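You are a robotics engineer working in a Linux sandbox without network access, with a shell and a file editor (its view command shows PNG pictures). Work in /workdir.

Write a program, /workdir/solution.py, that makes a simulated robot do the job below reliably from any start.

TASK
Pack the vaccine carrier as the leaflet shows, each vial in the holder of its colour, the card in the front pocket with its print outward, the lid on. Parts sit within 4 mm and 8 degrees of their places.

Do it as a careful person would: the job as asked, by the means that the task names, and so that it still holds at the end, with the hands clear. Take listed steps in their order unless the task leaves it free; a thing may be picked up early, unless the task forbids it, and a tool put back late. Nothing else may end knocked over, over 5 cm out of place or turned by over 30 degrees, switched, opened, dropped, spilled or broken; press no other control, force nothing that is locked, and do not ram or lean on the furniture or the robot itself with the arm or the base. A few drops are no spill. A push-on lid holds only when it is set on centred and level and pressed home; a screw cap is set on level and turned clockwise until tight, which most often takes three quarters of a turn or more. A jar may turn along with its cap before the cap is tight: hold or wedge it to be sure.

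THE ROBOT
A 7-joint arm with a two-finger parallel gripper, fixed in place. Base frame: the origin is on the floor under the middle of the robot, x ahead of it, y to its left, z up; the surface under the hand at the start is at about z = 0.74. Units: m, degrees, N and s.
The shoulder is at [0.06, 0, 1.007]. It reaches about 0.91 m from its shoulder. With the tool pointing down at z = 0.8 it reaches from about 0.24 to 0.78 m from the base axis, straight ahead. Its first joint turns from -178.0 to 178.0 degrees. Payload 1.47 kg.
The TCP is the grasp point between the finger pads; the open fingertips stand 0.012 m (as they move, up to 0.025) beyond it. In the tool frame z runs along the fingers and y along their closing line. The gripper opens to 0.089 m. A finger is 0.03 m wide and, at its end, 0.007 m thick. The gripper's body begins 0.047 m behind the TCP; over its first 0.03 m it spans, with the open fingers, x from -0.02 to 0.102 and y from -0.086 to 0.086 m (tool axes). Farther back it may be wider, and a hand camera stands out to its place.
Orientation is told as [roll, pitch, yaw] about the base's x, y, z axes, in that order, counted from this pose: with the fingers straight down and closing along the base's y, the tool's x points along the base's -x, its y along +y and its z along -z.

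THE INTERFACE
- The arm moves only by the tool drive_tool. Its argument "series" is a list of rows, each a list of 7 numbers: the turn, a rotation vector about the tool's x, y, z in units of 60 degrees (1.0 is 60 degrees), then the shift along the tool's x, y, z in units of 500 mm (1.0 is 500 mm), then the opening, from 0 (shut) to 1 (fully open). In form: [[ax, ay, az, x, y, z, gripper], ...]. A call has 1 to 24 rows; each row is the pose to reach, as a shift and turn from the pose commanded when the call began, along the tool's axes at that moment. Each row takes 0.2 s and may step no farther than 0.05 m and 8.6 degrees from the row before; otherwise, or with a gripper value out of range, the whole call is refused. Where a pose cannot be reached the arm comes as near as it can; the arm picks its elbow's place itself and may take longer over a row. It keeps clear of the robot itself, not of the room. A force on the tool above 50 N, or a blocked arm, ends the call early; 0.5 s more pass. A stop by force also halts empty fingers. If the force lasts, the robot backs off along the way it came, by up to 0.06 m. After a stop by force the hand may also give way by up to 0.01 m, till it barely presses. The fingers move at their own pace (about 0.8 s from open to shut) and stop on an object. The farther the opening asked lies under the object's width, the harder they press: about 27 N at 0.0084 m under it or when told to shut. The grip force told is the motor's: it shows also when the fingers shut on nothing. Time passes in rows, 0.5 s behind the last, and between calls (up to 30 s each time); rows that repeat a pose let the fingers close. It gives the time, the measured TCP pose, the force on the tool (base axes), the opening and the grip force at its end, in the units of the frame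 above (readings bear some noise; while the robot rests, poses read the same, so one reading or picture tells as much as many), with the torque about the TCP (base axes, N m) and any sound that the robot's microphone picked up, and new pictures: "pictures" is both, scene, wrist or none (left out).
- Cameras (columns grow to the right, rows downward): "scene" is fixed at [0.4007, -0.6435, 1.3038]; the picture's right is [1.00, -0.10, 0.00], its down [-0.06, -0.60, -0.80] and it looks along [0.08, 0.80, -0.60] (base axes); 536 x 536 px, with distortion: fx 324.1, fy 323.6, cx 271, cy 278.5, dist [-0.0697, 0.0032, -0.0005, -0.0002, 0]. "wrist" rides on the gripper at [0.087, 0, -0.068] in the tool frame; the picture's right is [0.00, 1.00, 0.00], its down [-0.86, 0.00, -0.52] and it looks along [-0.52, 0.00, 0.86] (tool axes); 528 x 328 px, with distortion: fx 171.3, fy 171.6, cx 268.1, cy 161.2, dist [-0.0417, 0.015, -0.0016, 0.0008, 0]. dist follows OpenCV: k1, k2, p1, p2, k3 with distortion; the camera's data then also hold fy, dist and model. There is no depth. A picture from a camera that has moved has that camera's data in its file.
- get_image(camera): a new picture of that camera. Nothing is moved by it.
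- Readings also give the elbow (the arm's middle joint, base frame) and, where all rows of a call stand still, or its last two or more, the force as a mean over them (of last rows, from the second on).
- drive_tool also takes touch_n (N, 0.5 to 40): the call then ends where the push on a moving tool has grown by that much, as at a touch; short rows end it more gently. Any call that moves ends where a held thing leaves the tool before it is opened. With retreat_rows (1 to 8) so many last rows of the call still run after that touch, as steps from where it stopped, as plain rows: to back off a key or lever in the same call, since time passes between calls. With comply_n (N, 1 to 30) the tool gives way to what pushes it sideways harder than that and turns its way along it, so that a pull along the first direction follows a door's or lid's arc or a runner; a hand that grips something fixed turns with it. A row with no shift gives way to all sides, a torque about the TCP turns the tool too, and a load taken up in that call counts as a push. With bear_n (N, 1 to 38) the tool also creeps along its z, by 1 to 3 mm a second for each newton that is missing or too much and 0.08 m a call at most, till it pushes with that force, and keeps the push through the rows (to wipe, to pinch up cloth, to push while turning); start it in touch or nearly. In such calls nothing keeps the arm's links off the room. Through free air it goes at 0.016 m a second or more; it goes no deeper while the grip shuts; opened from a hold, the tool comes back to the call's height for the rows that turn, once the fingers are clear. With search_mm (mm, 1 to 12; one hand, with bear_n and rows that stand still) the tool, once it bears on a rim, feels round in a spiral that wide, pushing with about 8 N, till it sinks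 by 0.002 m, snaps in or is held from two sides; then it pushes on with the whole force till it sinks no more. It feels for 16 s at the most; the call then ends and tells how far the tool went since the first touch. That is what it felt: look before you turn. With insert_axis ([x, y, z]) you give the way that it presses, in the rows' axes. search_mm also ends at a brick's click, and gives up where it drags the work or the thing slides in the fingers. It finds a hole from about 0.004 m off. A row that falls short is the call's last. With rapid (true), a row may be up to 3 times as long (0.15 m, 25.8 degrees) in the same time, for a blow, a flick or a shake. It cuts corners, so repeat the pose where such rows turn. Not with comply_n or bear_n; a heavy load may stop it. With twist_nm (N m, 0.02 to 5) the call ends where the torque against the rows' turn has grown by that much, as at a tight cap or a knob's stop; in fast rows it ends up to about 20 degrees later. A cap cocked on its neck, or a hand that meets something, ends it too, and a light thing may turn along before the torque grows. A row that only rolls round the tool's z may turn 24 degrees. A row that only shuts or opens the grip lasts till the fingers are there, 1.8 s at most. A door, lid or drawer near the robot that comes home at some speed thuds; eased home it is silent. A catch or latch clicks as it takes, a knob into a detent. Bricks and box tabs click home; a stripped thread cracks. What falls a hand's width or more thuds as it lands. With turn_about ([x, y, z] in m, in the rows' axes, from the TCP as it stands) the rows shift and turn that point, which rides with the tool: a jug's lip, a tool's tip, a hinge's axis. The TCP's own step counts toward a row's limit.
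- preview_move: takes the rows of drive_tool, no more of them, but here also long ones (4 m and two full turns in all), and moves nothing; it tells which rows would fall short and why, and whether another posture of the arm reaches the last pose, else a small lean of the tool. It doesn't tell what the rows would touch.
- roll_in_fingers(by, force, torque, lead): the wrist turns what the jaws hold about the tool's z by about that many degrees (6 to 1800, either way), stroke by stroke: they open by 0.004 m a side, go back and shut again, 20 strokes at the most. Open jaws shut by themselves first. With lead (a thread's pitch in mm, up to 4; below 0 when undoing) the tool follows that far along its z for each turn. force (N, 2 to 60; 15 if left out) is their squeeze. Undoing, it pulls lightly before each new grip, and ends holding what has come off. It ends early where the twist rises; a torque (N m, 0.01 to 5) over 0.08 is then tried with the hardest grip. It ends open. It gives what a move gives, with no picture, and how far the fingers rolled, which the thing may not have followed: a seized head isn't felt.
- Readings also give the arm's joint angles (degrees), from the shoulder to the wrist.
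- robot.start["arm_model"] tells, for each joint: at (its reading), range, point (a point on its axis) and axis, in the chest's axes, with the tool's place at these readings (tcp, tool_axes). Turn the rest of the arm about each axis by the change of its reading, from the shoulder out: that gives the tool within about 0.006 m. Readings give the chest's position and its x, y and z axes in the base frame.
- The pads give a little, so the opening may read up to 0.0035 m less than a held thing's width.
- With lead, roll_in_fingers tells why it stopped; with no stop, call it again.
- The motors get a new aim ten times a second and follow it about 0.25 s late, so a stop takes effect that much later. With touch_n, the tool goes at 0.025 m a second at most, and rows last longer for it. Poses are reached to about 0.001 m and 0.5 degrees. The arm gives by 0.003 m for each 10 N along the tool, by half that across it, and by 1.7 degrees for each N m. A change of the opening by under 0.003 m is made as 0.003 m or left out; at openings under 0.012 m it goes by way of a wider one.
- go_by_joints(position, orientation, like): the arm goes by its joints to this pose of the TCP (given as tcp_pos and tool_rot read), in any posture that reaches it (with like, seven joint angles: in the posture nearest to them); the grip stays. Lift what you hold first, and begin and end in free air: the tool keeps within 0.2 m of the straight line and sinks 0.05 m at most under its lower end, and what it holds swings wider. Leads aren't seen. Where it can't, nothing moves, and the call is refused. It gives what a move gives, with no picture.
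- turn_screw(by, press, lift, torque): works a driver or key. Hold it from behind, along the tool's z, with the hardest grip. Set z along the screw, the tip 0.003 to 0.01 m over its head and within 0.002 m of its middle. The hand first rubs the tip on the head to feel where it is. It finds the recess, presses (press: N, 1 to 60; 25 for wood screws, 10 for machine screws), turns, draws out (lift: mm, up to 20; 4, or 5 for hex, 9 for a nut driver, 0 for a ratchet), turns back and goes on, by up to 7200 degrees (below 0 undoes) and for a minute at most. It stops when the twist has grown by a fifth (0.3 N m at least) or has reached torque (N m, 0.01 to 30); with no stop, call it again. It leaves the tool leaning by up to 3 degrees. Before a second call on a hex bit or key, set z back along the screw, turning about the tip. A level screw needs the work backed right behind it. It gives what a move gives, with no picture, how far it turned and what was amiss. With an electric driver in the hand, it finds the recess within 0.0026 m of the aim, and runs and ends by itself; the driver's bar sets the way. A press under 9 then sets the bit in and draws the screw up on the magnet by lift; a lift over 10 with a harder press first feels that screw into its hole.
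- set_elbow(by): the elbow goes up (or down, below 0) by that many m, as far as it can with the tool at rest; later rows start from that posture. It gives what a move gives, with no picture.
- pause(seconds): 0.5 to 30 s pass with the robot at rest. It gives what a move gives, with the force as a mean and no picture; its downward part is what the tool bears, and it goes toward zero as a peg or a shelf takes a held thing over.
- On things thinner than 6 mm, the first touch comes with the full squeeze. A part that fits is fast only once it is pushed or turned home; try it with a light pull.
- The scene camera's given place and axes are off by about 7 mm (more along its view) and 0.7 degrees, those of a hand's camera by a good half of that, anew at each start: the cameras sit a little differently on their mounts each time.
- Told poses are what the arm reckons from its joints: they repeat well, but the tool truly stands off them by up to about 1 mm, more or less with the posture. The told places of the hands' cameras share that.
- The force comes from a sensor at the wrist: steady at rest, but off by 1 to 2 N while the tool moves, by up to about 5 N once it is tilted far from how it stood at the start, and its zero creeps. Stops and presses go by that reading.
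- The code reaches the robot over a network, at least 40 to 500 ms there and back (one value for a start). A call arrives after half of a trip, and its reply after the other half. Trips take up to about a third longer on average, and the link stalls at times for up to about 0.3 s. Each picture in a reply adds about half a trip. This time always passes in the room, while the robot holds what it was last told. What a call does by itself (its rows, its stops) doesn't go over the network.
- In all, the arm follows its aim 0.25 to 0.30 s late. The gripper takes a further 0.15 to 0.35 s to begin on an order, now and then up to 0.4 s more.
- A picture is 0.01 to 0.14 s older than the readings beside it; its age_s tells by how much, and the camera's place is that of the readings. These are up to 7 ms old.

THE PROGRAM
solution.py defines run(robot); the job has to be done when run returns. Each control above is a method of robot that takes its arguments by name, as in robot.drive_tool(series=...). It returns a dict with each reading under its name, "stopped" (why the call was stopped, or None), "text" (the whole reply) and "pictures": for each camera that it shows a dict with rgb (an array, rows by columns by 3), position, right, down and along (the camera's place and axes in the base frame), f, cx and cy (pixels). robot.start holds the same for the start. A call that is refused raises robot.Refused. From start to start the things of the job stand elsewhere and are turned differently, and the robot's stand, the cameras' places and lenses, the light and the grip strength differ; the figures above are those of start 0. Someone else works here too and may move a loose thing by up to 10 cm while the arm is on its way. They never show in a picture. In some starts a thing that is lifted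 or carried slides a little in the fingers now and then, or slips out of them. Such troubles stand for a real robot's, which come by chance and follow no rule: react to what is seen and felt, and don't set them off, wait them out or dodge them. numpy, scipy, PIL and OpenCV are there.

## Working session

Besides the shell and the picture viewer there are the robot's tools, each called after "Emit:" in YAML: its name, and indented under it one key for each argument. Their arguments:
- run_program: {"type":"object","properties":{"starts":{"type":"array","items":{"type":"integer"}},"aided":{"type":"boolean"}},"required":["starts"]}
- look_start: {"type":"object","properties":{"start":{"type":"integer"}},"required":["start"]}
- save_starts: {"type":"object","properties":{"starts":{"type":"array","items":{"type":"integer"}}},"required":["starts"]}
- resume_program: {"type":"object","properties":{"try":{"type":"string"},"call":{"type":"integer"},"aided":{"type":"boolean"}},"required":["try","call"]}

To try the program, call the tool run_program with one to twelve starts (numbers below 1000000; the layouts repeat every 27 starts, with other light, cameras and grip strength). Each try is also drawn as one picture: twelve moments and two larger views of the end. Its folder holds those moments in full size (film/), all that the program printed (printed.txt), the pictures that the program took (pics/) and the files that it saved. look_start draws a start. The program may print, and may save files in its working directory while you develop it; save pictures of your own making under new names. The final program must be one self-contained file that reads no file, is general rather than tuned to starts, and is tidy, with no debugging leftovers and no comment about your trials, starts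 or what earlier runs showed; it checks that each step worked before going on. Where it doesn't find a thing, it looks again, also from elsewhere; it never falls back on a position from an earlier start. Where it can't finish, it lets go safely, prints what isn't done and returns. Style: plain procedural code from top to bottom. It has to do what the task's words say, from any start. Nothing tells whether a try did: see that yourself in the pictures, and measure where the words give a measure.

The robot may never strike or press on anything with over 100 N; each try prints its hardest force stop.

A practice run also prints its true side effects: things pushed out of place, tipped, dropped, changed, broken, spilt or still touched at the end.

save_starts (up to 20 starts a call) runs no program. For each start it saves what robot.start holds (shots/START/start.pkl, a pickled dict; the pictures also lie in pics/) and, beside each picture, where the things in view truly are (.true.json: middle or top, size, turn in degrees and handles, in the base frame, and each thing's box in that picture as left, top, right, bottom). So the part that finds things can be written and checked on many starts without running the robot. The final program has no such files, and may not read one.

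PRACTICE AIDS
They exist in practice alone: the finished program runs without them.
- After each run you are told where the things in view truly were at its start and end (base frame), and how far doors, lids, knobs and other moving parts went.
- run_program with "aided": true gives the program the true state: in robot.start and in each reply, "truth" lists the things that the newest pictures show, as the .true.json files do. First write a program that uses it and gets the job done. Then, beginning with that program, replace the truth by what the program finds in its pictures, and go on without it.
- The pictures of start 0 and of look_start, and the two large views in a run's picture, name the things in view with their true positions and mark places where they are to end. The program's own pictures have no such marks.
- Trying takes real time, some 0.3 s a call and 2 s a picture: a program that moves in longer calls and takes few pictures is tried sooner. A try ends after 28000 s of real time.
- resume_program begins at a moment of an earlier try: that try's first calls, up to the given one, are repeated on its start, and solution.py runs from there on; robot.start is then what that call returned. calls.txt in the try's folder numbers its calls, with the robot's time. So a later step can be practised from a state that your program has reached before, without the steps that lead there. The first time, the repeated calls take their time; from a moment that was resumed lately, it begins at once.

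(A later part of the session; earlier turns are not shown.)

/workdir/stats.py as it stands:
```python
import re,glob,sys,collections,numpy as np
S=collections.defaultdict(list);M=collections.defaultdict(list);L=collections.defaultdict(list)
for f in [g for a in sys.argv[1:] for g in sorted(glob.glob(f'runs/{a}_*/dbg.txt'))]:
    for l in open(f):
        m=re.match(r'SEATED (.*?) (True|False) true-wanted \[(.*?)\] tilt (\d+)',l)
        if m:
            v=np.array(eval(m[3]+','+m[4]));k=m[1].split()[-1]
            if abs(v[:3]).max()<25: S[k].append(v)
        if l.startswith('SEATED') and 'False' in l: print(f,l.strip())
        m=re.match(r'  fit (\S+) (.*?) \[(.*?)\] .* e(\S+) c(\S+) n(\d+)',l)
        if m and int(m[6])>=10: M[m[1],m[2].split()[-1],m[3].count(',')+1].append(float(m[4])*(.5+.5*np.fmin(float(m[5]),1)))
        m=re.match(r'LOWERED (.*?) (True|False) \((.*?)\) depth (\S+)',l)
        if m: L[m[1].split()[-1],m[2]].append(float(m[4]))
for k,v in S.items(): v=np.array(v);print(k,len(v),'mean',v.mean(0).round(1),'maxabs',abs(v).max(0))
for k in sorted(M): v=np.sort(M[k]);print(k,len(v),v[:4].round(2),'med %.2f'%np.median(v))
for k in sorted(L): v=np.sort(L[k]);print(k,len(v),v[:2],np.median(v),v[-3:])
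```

Emit:
run_program:
  starts: [1016,1024,1019,1022,2001,2002,2003,2004,2005,2006,2007,2008]
  aided: true

```text
start 1016: the program ran to its end; ended at 927 s after 479 calls; force stops 0; side effects: none; picture: runs/042_start1016/film.png
truly, at the start (base frame, m): vaccine carrier middle [0.6, 0.096, 0.814], turned -88.0 degrees; coolant pack middle [0.472, -0.135, 0.799], turned -90.0 degrees; coolant pack middle [0.534, -0.135, 0.799], turned -90.0 degrees; coolant pack middle [0.596, -0.135, 0.799], turned -90.0 degrees; coolant pack middle [0.658, -0.135, 0.799], turned -90.0 degrees; green vial holder middle [0.483, 0.483, 0.758], turned -92.0 degrees; green-capped vial middle [0.43, 0.537, 0.767], turned -122.0 degrees; green-capped vial middle [0.426, 0.426, 0.767], turned -97.0 degrees; green-capped vial middle [0.425, 0.389, 0.767], turned -72.0 degrees; green-capped vial middle [0.422, 0.316, 0.767], turned -47.0 degrees; orange vial holder middle [0.477, 0.327, 0.758], turned -92.0 degrees; orange-capped vial middle [0.429, 0.5, 0.767], turned -122.0 degrees; orange-capped vial middle [0.427, 0.463, 0.767], turned -97.0 degrees; orange-capped vial middle [0.423, 0.353, 0.767], turned -72.0 degrees; orange-capped vial middle [0.42, 0.279, 0.767], turned -47.0 degrees; carrier thermometer middle [0.504, -0.241, 0.769], turned -164.0 degrees
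truly, at the end (base frame, m): vaccine carrier middle [0.6, 0.096, 0.814], turned -88.0 degrees; record card middle [0.476, 0.09, 0.848], turned -88.0 degrees; carrier lid middle [0.603, 0.097, 0.911], turned -88.0 degrees
The carrier is packed.
END cpu 17 time 926.6 calls 479 pics 92

start 1024: the program ran to its end; ended at 968 s after 480 calls; force stops 0; side effects: none; picture: runs/042_start1024/film.png
truly, at the start (base frame, m): vaccine carrier middle [0.612, 0.196, 0.814], turned -86.0 degrees; coolant pack middle [0.472, -0.035, 0.799], turned -90.0 degrees; coolant pack middle [0.534, -0.035, 0.799], turned -90.0 degrees; coolant pack middle [0.596, -0.035, 0.799], turned -90.0 degrees; coolant pack middle [0.658, -0.035, 0.799], turned -90.0 degrees; green vial holder middle [0.48, 0.61, 0.758], turned -88.0 degrees; green-capped vial middle [0.424, 0.661, 0.767], turned -118.0 degrees; green-capped vial middle [0.427, 0.55, 0.767], turned -93.0 degrees; green-capped vial middle [0.428, 0.513, 0.767], turned -68.0 degrees; green-capped vial middle [0.43, 0.439, 0.767], turned -43.0 degrees; orange vial holder middle [0.485, 0.454, 0.758], turned -88.0 degrees; orange-capped vial middle [0.425, 0.624, 0.767], turned -118.0 degrees; orange-capped vial middle [0.426, 0.587, 0.767], turned -93.0 degrees; orange-capped vial middle [0.429, 0.476, 0.767], turned -68.0 degrees; orange-capped vial middle [0.431, 0.402, 0.767], turned -43.0 degrees; carrier thermometer middle [0.491, -0.159, 0.769], turned 165.0 degrees
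truly, at the end (base frame, m): vaccine carrier middle [0.612, 0.196, 0.814], turned -86.0 degrees; record card middle [0.488, 0.186, 0.848], turned -86.0 degrees; carrier lid middle [0.615, 0.195, 0.911], turned -86.0 degrees; coolant tray middle [0.565, -0.115, 0.757], turned -90.0 degrees
The carrier is packed.
END cpu 17 time 968.3 calls 479 pics 93

start 1019: the program ran to its end; ended at 1071 s after 568 calls; force stops 0; side effects: none; picture: runs/042_start1019/film.png
truly, at the start (base frame, m): vaccine carrier middle [0.675, 0.156, 0.814], turned -91.0 degrees; coolant pack middle [0.572, -0.085, 0.799], turned -90.0 degrees; coolant pack middle [0.634, -0.085, 0.799], turned -90.0 degrees; coolant pack middle [0.696, -0.085, 0.799], turned -90.0 degrees; coolant pack middle [0.758, -0.085, 0.799], turned -90.0 degrees; green vial holder middle [0.585, 0.544, 0.758], turned -88.0 degrees; green-capped vial middle [0.528, 0.595, 0.767], turned -118.0 degrees; green-capped vial middle [0.531, 0.484, 0.767], turned -93.0 degrees; green-capped vial middle [0.532, 0.447, 0.767], turned -68.0 degrees; green-capped vial middle [0.535, 0.373, 0.767], turned -43.0 degrees; orange vial holder middle [0.589, 0.388, 0.758], turned -88.0 degrees; orange-capped vial middle [0.529, 0.558, 0.767], turned -118.0 degrees; orange-capped vial middle [0.53, 0.521, 0.767], turned -93.0 degrees; orange-capped vial middle [0.534, 0.41, 0.767], turned -68.0 degrees; orange-capped vial middle [0.536, 0.336, 0.767], turned -43.0 degrees; carrier thermometer middle [0.508, -0.114, 0.765], turned -97.0 degrees
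truly, at the end (base frame, m): vaccine carrier middle [0.675, 0.156, 0.814], turned -92.0 degrees; record card middle [0.551, 0.161, 0.848], turned -92.0 degrees; carrier lid middle [0.678, 0.157, 0.911], turned -91.0 degrees
Setback: the green holder does not go into its place.
The carrier is packed.
END cpu 19 time 1070.9 calls 567 pics 104

start 1022: the program ran to its end; ended at 993 s after 523 calls; force stops 0; side effects: none; picture: runs/042_start1022/film.png
truly, at the start (base frame, m): vaccine carrier middle [0.704, 0.1, 0.814], turned -86.0 degrees; coolant pack middle [0.572, -0.135, 0.799], turned -90.0 degrees; coolant pack middle [0.634, -0.135, 0.799], turned -90.0 degrees; coolant pack middle [0.696, -0.135, 0.799], turned -90.0 degrees; coolant pack middle [0.758, -0.135, 0.799], turned -90.0 degrees; green vial holder middle [0.582, 0.488, 0.758], turned -90.0 degrees; green-capped vial middle [0.527, 0.54, 0.767], turned -120.0 degrees; green-capped vial middle [0.527, 0.429, 0.767], turned -95.0 degrees; green-capped vial middle [0.527, 0.392, 0.767], turned -70.0 degrees; green-capped vial middle [0.527, 0.318, 0.767], turned -45.0 degrees; orange vial holder middle [0.582, 0.332, 0.758], turned -90.0 degrees; orange-capped vial middle [0.527, 0.503, 0.767], turned -120.0 degrees; orange-capped vial middle [0.527, 0.466, 0.767], turned -95.0 degrees; orange-capped vial middle [0.527, 0.355, 0.767], turned -70.0 degrees; orange-capped vial middle [0.527, 0.281, 0.767], turned -45.0 degrees; carrier thermometer middle [0.557, -0.248, 0.769], turned 108.0 degrees
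truly, at the end (base frame, m): vaccine carrier middle [0.704, 0.1, 0.814], turned -86.0 degrees; record card middle [0.579, 0.092, 0.848], turned -86.0 degrees; carrier lid middle [0.707, 0.101, 0.911], turned -86.0 degrees
Setback: the lid slipped out of the fingers.
The carrier is packed.
END cpu 18 time 993.0 calls 523 pics 102

start 2001: the program ran to its end; ended at 927 s after 501 calls; force stops 0; side effects: none; picture: runs/042_start2001/film.png
truly, at the start (base frame, m): vaccine carrier middle [0.694, 0.093, 0.814], turned -89.0 degrees; coolant pack middle [0.573, -0.142, 0.799], turned -90.0 degrees; coolant pack middle [0.635, -0.141, 0.799], turned -90.0 degrees; coolant pack middle [0.697, -0.141, 0.799], turned -90.0 degrees; coolant pack middle [0.759, -0.14, 0.799], turned -90.0 degrees; green vial holder middle [0.585, 0.483, 0.758], turned -88.0 degrees; green-capped vial middle [0.528, 0.533, 0.767], turned -118.0 degrees; green-capped vial middle [0.532, 0.423, 0.767], turned -93.0 degrees; green-capped vial middle [0.533, 0.386, 0.767], turned -68.0 degrees; green-capped vial middle [0.535, 0.312, 0.767], turned -43.0 degrees; orange vial holder middle [0.59, 0.327, 0.758], turned -88.0 degrees; orange-capped vial middle [0.529, 0.496, 0.767], turned -118.0 degrees; orange-capped vial middle [0.53, 0.46, 0.767], turned -93.0 degrees; orange-capped vial middle [0.534, 0.349, 0.767], turned -68.0 degrees; orange-capped vial middle [0.536, 0.275, 0.767], turned -43.0 degrees; carrier thermometer middle [0.508, -0.319, 0.765], turned -86.0 degrees
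truly, at the end (base frame, m): vaccine carrier middle [0.694, 0.093, 0.814], turned -89.0 degrees; record card middle [0.569, 0.092, 0.848], turned -89.0 degrees; carrier lid middle [0.696, 0.093, 0.911], turned -89.0 degrees
Setback: the green holder cannot be reached: the fingers met something.
The carrier is packed.
END cpu 17 time 926.9 calls 501 pics 99

start 2002: the program ran to its end; ended at 1077 s after 479 calls; force stops 0; side effects: none; picture: runs/042_start2002/film.png
truly, at the start (base frame, m): vaccine carrier middle [0.572, 0.148, 0.814], turned -88.0 degrees; coolant pack middle [0.422, -0.085, 0.799], turned -90.0 degrees; coolant pack middle [0.484, -0.085, 0.799], turned -90.0 degrees; coolant pack middle [0.546, -0.085, 0.799], turned -90.0 degrees; coolant pack middle [0.608, -0.085, 0.799], turned -90.0 degrees; green vial holder middle [0.432, 0.538, 0.758], turned -90.0 degrees; green-capped vial middle [0.377, 0.59, 0.767], turned -120.0 degrees; green-capped vial middle [0.377, 0.479, 0.767], turned -95.0 degrees; green-capped vial middle [0.377, 0.442, 0.767], turned -70.0 degrees; green-capped vial middle [0.377, 0.368, 0.767], turned -45.0 degrees; orange vial holder middle [0.432, 0.382, 0.758], turned -90.0 degrees; orange-capped vial middle [0.377, 0.553, 0.767], turned -120.0 degrees; orange-capped vial middle [0.377, 0.516, 0.767], turned -95.0 degrees; orange-capped vial middle [0.377, 0.405, 0.767], turned -70.0 degrees; orange-capped vial middle [0.377, 0.331, 0.767], turned -45.0 degrees; carrier thermometer middle [0.463, -0.205, 0.769], turned -90.0 degrees
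truly, at the end (base frame, m): vaccine carrier middle [0.572, 0.148, 0.814], turned -88.0 degrees; record card middle [0.447, 0.143, 0.848], turned -88.0 degrees; carrier lid middle [0.575, 0.148, 0.911], turned -88.0 degrees; coolant tray middle [0.515, -0.165, 0.757], turned -90.0 degrees
The carrier is packed.
END cpu 18 time 1076.6 calls 479 pics 93

start 2003: the program ran to its end; ended at 1052 s after 483 calls; force stops 0; side effects: none; picture: runs/042_start2003/film.png
truly, at the start (base frame, m): vaccine carrier middle [0.655, 0.05, 0.814], turned -90.0 degrees; coolant pack middle [0.522, -0.185, 0.799], turned -90.0 degrees; coolant pack middle [0.584, -0.185, 0.799], turned -90.0 degrees; coolant pack middle [0.646, -0.185, 0.799], turned -90.0 degrees; coolant pack middle [0.708, -0.185, 0.799], turned -90.0 degrees; green vial holder middle [0.541, 0.457, 0.758], turned -94.0 degrees; green-capped vial middle [0.49, 0.513, 0.767], turned -124.0 degrees; green-capped vial middle [0.482, 0.403, 0.767], turned -99.0 degrees; green-capped vial middle [0.48, 0.366, 0.767], turned -74.0 degrees; green-capped vial middle [0.474, 0.292, 0.767], turned -49.0 degrees; orange vial holder middle [0.53, 0.302, 0.758], turned -94.0 degrees; orange-capped vial middle [0.487, 0.476, 0.767], turned -124.0 degrees; orange-capped vial middle [0.485, 0.439, 0.767], turned -99.0 degrees; orange-capped vial middle [0.477, 0.329, 0.767], turned -74.0 degrees; orange-capped vial middle [0.472, 0.255, 0.767], turned -49.0 degrees; carrier thermometer middle [0.448, -0.068, 0.765], turned -85.0 degrees
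truly, at the end (base frame, m): vaccine carrier middle [0.655, 0.05, 0.814], turned -90.0 degrees; record card middle [0.531, 0.05, 0.848], turned -90.0 degrees; carrier lid middle [0.658, 0.05, 0.911], turned -90.0 degrees
The carrier is packed.
END cpu 18 time 1051.5 calls 483 pics 93

start 2004: the program ran to its end; ended at 953 s after 507 calls; force stops 0; side effects: none; picture: runs/042_start2004/film.png
truly, at the start (base frame, m): vaccine carrier middle [0.607, 0.241, 0.814], turned -91.0 degrees; coolant pack middle [0.472, 0.015, 0.799], turned -90.0 degrees; coolant pack middle [0.534, 0.015, 0.799], turned -90.0 degrees; coolant pack middle [0.596, 0.015, 0.799], turned -90.0 degrees; coolant pack middle [0.658, 0.015, 0.799], turned -90.0 degrees; green vial holder middle [0.482, 0.638, 0.758], turned -90.0 degrees; green-capped vial middle [0.427, 0.579, 0.767], turned -95.0 degrees; green-capped vial middle [0.427, 0.542, 0.767], turned -70.0 degrees; green-capped vial middle [0.427, 0.468, 0.767], turned -45.0 degrees; orange vial holder middle [0.482, 0.482, 0.758], turned -90.0 degrees; orange-capped vial middle [0.427, 0.653, 0.767], turned -120.0 degrees; orange-capped vial middle [0.427, 0.616, 0.767], turned -95.0 degrees; orange-capped vial middle [0.427, 0.505, 0.767], turned -70.0 degrees; orange-capped vial middle [0.427, 0.431, 0.767], turned -45.0 degrees; carrier thermometer middle [0.524, -0.107, 0.769], turned 77.0 degrees; foam cover middle [0.62, -0.145, 0.76], turned -90.0 degrees
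truly, at the end (base frame, m): vaccine carrier middle [0.607, 0.241, 0.814], turned -91.0 degrees; record card middle [0.482, 0.244, 0.848], turned -91.0 degrees; carrier lid middle [0.609, 0.241, 0.911], turned -92.0 degrees; coolant tray middle [0.565, -0.065, 0.757], turned -90.0 degrees
Setback: the pack slipped out of the fingers.
The carrier is packed.
END cpu 17 time 953.3 calls 506 pics 98

start 2005: the program ran to its end; ended at 903 s after 477 calls; force stops 0; side effects: none; picture: runs/042_start2005/film.png
truly, at the start (base frame, m): vaccine carrier middle [0.524, 0.196, 0.814], turned -92.0 degrees; coolant pack middle [0.422, -0.035, 0.799], turned -90.0 degrees; coolant pack middle [0.484, -0.035, 0.799], turned -90.0 degrees; coolant pack middle [0.546, -0.035, 0.799], turned -90.0 degrees; coolant pack middle [0.608, -0.035, 0.799], turned -90.0 degrees; green vial holder middle [0.43, 0.598, 0.758], turned -87.0 degrees; green-capped vial middle [0.372, 0.647, 0.767], turned -117.0 degrees; green-capped vial middle [0.378, 0.536, 0.767], turned -92.0 degrees; green-capped vial middle [0.379, 0.499, 0.767], turned -67.0 degrees; green-capped vial middle [0.383, 0.425, 0.767], turned -42.0 degrees; orange vial holder middle [0.437, 0.442, 0.758], turned -87.0 degrees; orange-capped vial middle [0.374, 0.61, 0.767], turned -117.0 degrees; orange-capped vial middle [0.376, 0.573, 0.767], turned -92.0 degrees; orange-capped vial middle [0.381, 0.462, 0.767], turned -67.0 degrees; orange-capped vial middle [0.385, 0.388, 0.767], turned -42.0 degrees; carrier thermometer middle [0.472, -0.211, 0.769], turned -93.0 degrees
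truly, at the end (base frame, m): vaccine carrier middle [0.524, 0.196, 0.814], turned -92.0 degrees; record card middle [0.399, 0.199, 0.848], turned -92.0 degrees; carrier lid middle [0.527, 0.195, 0.911], turned -92.0 degrees; coolant tray middle [0.515, -0.115, 0.757], turned -90.0 degrees
The carrier is packed.
END cpu 17 time 903.0 calls 477 pics 93

start 2006: the program ran to its end; ended at 1097 s after 505 calls; force stops 0; side effects: none; picture: runs/042_start2006/film.png
truly, at the start (base frame, m): vaccine carrier middle [0.672, 0.04, 0.814], turned -91.0 degrees; coolant pack middle [0.522, -0.185, 0.799], turned -90.0 degrees; coolant pack middle [0.584, -0.185, 0.799], turned -90.0 degrees; coolant pack middle [0.646, -0.185, 0.799], turned -90.0 degrees; coolant pack middle [0.708, -0.185, 0.799], turned -90.0 degrees; green vial holder middle [0.54, 0.459, 0.758], turned -94.0 degrees; green-capped vial middle [0.489, 0.514, 0.767], turned -124.0 degrees; green-capped vial middle [0.481, 0.404, 0.767], turned -99.0 degrees; green-capped vial middle [0.478, 0.367, 0.767], turned -74.0 degrees; green-capped vial middle [0.473, 0.293, 0.767], turned -49.0 degrees; orange vial holder middle [0.529, 0.303, 0.758], turned -94.0 degrees; orange-capped vial middle [0.486, 0.478, 0.767], turned -124.0 degrees; orange-capped vial middle [0.483, 0.441, 0.767], turned -99.0 degrees; orange-capped vial middle [0.476, 0.33, 0.767], turned -74.0 degrees; orange-capped vial middle [0.47, 0.256, 0.767], turned -49.0 degrees; carrier thermometer middle [0.563, -0.305, 0.769], turned -90.0 degrees
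truly, at the end (base frame, m): vaccine carrier middle [0.672, 0.04, 0.814], turned -91.0 degrees; record card middle [0.548, 0.041, 0.848], turned -91.0 degrees; carrier lid middle [0.675, 0.04, 0.911], turned -90.0 degrees
Setback: the green holder is not where it was.
The carrier is packed.
END cpu 18 time 1096.9 calls 504 pics 99

start 2007: the program ran to its end; ended at 965 s after 496 calls; force stops 0; side effects: none; picture: runs/042_start2007/film.png
truly, at the start (base frame, m): vaccine carrier middle [0.678, 0.049, 0.814], turned -87.0 degrees; coolant pack middle [0.572, -0.185, 0.799], turned -90.0 degrees; coolant pack middle [0.634, -0.185, 0.799], turned -90.0 degrees; coolant pack middle [0.696, -0.185, 0.799], turned -90.0 degrees; coolant pack middle [0.758, -0.185, 0.799], turned -90.0 degrees; green vial holder middle [0.584, 0.437, 0.758], turned -92.0 degrees; green-capped vial middle [0.531, 0.491, 0.767], turned -122.0 degrees; green-capped vial middle [0.527, 0.38, 0.767], turned -97.0 degrees; green-capped vial middle [0.526, 0.343, 0.767], turned -72.0 degrees; green-capped vial middle [0.523, 0.269, 0.767], turned -47.0 degrees; orange vial holder middle [0.579, 0.281, 0.758], turned -92.0 degrees; orange-capped vial middle [0.53, 0.454, 0.767], turned -122.0 degrees; orange-capped vial middle [0.529, 0.417, 0.767], turned -97.0 degrees; orange-capped vial middle [0.525, 0.306, 0.767], turned -72.0 degrees; orange-capped vial middle [0.522, 0.232, 0.767], turned -47.0 degrees; carrier thermometer middle [0.613, -0.305, 0.769], turned -90.0 degrees
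truly, at the end (base frame, m): vaccine carrier middle [0.678, 0.049, 0.814], turned -87.0 degrees; record card middle [0.553, 0.042, 0.848], turned -87.0 degrees; carrier lid middle [0.681, 0.049, 0.911], turned 93.0 degrees
The carrier is packed.
END cpu 17 time 965.3 calls 496 pics 96

start 2008: the program ran to its end; ended at 924 s after 481 calls; force stops 0; side effects: none; picture: runs/042_start2008/film.png
truly, at the start (base frame, m): vaccine carrier middle [0.644, 0.189, 0.814], turned -90.0 degrees; coolant pack middle [0.522, -0.035, 0.799], turned -90.0 degrees; coolant pack middle [0.584, -0.035, 0.799], turned -90.0 degrees; coolant pack middle [0.646, -0.035, 0.799], turned -90.0 degrees; coolant pack middle [0.708, -0.035, 0.799], turned -90.0 degrees; green vial holder middle [0.542, 0.571, 0.758], turned -90.0 degrees; green-capped vial middle [0.487, 0.623, 0.767], turned -120.0 degrees; green-capped vial middle [0.487, 0.512, 0.767], turned -95.0 degrees; green-capped vial middle [0.486, 0.475, 0.767], turned -70.0 degrees; green-capped vial middle [0.486, 0.401, 0.767], turned -45.0 degrees; orange vial holder middle [0.541, 0.415, 0.758], turned -90.0 degrees; orange-capped vial middle [0.487, 0.586, 0.767], turned -120.0 degrees; orange-capped vial middle [0.487, 0.549, 0.767], turned -95.0 degrees; orange-capped vial middle [0.486, 0.438, 0.767], turned -70.0 degrees; orange-capped vial middle [0.485, 0.364, 0.767], turned -45.0 degrees; carrier thermometer middle [0.511, -0.135, 0.769], turned 170.0 degrees
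truly, at the end (base frame, m): vaccine carrier middle [0.644, 0.189, 0.814], turned -90.0 degrees; record card middle [0.519, 0.191, 0.848], turned -90.0 degrees; carrier lid middle [0.647, 0.189, 0.911], turned -91.0 degrees; coolant tray middle [0.615, -0.115, 0.757], turned -90.0 degrees
The carrier is packed.
END cpu 18 time 923.5 calls 480 pics 93
```

```bash
cd /workdir && cp -r src src_bak_042; python3 stats.py 042 | grep -v "^('\(refit\|track\|review\|find\)" | cut -c1-150; awk '/PLAN green holder/{f=1} /PLAN orange vial/{f=0} f' runs/042_start1019/dbg.txt | grep "PLAN\|TRUTH\|fit_held\|LOWERED\|PICKED" | cut -c1-160 | head -14; grep "PLAN green holder" runs/042_start200[16]/dbg.txt | cut -c1-120; grep -c LOWERED runs/042*/dbg.txt | xargs -n12 | sed 's/runs.042_start//g; s/.dbg.txt//g'; grep "LOWERED.*False" runs/042_start2007/dbg.txt
```

```text
holder 24 mean [0.1 0.5 0.9 0. ] maxabs [1.8 1.4 1.6 0. ]
vial 96 mean [0.1 0.1 0.  0. ] maxabs [2.1 1.7 0.9 0. ]
thermometer 12 mean [0.3 0.3 0.7 0. ] maxabs [1.9 1.  1.5 0. ]
pack 48 mean [ 0.2  0.4 -0.3  0. ] maxabs [1.4 1.7 1.2 0. ]
cover 3 mean [0.3 0.7 0.3 0. ] maxabs [0.6 1.  0.8 0. ]
card 3 mean [ 0.5 -0.5 -0.3  2. ] maxabs [0.9 1.4 0.8 2. ]
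lid 4 mean [-0.5 -0.1  0.   0. ] maxabs [1.1 0.2 0.2 0. ]
('fit_held', 'cover', 1) 16 [0.69 0.79 0.82 0.85] med 0.88
('fit_held', 'holder', 1) 33 [0.81 0.82 0.83 0.84] med 0.91
('fit_held', 'lid', 1) 17 [0.82 0.83 0.84 0.84] med 0.90
('fit_held', 'thermometer', 1) 13 [0.29 0.39 0.56 0.57] med 0.72
('pick', 'card', 1) 12 [0.8  0.84 0.86 0.89] med 0.89
('pick', 'cover', 1) 12 [0.67 0.72 0.73 0.75] med 0.82
('pick', 'holder', 1) 27 [0.07 0.81 0.91 0.92] med 0.96
('pick', 'lid', 1) 13 [0.83 0.9  0.92 0.92] med 0.95
('pick', 'pack', 1) 49 [0.59 0.6  0.62 0.63] med 0.82
('pick', 'thermometer', 1) 12 [0.72 0.75 0.82 0.9 ] med 0.94
('pick', 'vial', 1) 96 [0.62 0.68 0.74 0.76] med 0.87
('seated', 'card', 1) 12 [0.83 0.86 0.89 0.92] med 0.97
('seated', 'cover', 1) 12 [0.92 0.93 0.94 0.94] med 0.95
('seated', 'holder', 1) 24 [0.95 0.96 0.97 0.97] med 1.00
('seated', 'lid', 1) 24 [0.89 0.92 0.93 0.96] med 0.99
('seated', 'pack', 1) 48 [0.75 0.8  0.81 0.83] med 0.92
('seated', 'pack', 2) 3 [0.72 0.77 0.82] med 0.77
('seated', 'thermometer', 1) 12 [0.68 0.84 0.96 1.  ] med 1.00
('seated', 'vial', 1) 96 [0.58 0.59 0.61 0.62] med 0.85
('card', 'False') 1 [57.9] 57.9 [57.9]
('card', 'True') 12 [1.5 1.9] 3.25 [ 4.4  4.7 12.6]
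('cover', 'True') 12 [14.3 14.5] 14.95 [15.2 15.7 16. ]
('holder', 'False') 7 [9.4 9.8] 10.8 [11.3 11.3 11.8]
('holder', 'True') 24 [0.  0.7] 1.6 [2.  2.2 5.1]
('lid', 'True') 12 [-0.9 -0.9] -0.4 [-0.1 -0.1  0.1]
('pack', 'True') 48 [-1.3 -1.3] -0.25 [6.7 7.  7.1]
('thermometer', 'True') 12 [-0.3 -0. ] 0.35 [0.9 1.  3. ]
('vial', 'True') 96 [-2.3 -1.7] 0.1 [1.6 2.7 2.8]
PLAN green holder effort 11.2 [0.585, 0.536, 0.785, 271.039, 20.0, 0.0] [0.644, 0.149, 0.826, 266.857, 19.971, -3.192]
PICKED green holder 0.0336 27.8 [-0.7, 0.1, -0.4]
  TRUTH green holder green vial holder tool-frame diff [0.2, 0.2, -0.7] tilt 3 w 0.0336
  fit fit_held green holder [16] (0.6407 0.1581 0.9029 y-2.7 t3.3) e0.91 c1.00 n69 d [-1.3, 0.0, 0.5] [-0.0, 0.3, -0.7]
LOWERED green holder False (0, 0) depth 9.8 [0.0, 0.3, 0.9] (-0.0359 0.0002 0.0538 y0.1 t3.0)
  TRUTH green holder green vial holder tool-frame diff [0.7, -0.2, -0.7] tilt 3 w 0.0336
  fit fit_held green holder [17] (0.6404 0.1566 0.9020 y-2.8 t3.3) e0.91 c1.00 n69 d [-1.0, -0.0, 0.8] [-0.1, 0.3, -0.6]
LOWERED green holder False (0, 0) depth 9.4 [0.1, 0.0, -0.3] (-0.0356 0.0003 0.0534 y0.0 t2.9)
  TRUTH green holder green vial holder tool-frame diff [0.1, -0.7, -1.0] tilt 3 w 0.0336
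  fit fit_held green holder [18] (0.6407 0.1572 0.9019 y-2.9 t3.2) e0.88 c1.00 n69 d [-1.4, -0.1, 0.8] [-0.2, 0.3, -0.7]
LOWERED green holder False (0.0015, 0) depth 11.8 [-0.8, 0.0, 0.8] (-0.0336 -0.0001 0.0558 y-0.0 t3.0)
  TRUTH green holder green vial holder tool-frame diff [1.1, -0.8, -0.4] tilt 3 w 0.0336
  fit fit_held green holder [19] (0.6407 0.1575 0.9023 y-2.9 t3.3) e0.91 c1.00 n69 d [-1.3, 0.4, 1.0] [-0.0, 0.3, -0.7]
LOWERED green holder False (-0.0015, 0) depth 9.9 [-0.3, -0.1, 0.2] (-0.0376 0.0002 0.0539 y-0.0 t3.0)
runs/042_start2001/dbg.txt:PLAN green holder effort 7.0 [0.584, 0.479, 0.784, 271.82, 10.0, 0.0] [0.663, 0.088, 0.824, 2
runs/042_start2001/dbg.txt:PLAN green holder effort 17.3 [0.586, 0.497, 0.79, 271.71, 35.0, 0.0] [0.675, 0.134, 0.831, 2
runs/042_start2006/dbg.txt:PLAN green holder effort 5.8 [0.539, 0.456, 0.783, 265.94, 5.0, 0.0] [0.641, 0.038, 0.823, 26
runs/042_start2006/dbg.txt:PLAN green holder effort 17.3 [0.536, 0.47, 0.791, 265.576, 35.0, 0.0] [0.655, 0.081, 0.832, 
1016:18 1019:24 1022:19 1024:18 2001:18 2002:18 2003:18 2004:19 2005:18 2006:18 2007:18 2008:18
```

```bash
cd /workdir && ls && wc -l src/*.py && cat build.sh && diff -r src src_bak_042 && echo same
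```

```text
P.pkl
base.py
build.sh
dev.py
ed.py
exp1.py
exp10.py
exp11.py
exp12.py
exp13.py
exp2.py
exp3.py
exp4.py
exp5.py
exp6.py
exp7.py
exp8.py
exp9.py
foam.sh
geo.py
holds.py
m1.out
m1.py
m2.out
m2.py
m3.py
m4.py
m5.py
mc.py
meas.py
montage.py
pics
reach.py
reg.py
runs
shots
show.py
sol_021.py
solution.py
src
src_bak_018
src_bak_022
src_bak_033
src_bak_039
src_bak_042
src_v1
start0
states.pkl
states.py
stats.py
t1.py
t10.py
t11.py
t12.py
t13.py
t14.py
t15.py
t16.py
t17.py
t18.out
t18.py
t19.py
t2.py
t20.py
t21.py
t22.py
t23.py
t24.py
t25.py
t26.py
t27.py
t28.py
t29.py
t3.py
t30.py
t31.py
t32.py
t33.py
t34.py
t35.py
t36.py
t37.py
t38.py
t4.py
t5.py
t6.py
t7.py
t8.py
t9.py
tail.py
v
vw.py
  296 src/a_models.py
  224 src/b_vision.py
  174 src/c_motion.py
  143 src/d_find.py
   93 src/e_plan.py
  247 src/f_handle.py
  132 src/z_run.py
 1309 total
#!/bin/bash
# ./build.sh clean -> final; ./build.sh -> with logging; ./build.sh exp.py -> with logging and an experiment
cd /workdir
cat src/[a-z]_*.py > solution.py
if [ "$1" != clean ]; then cat tail.py $1 >> solution.py; fi
python3 -c "import ast;ast.parse(open('/workdir/solution.py').read())" && wc -l solution.py
same
```

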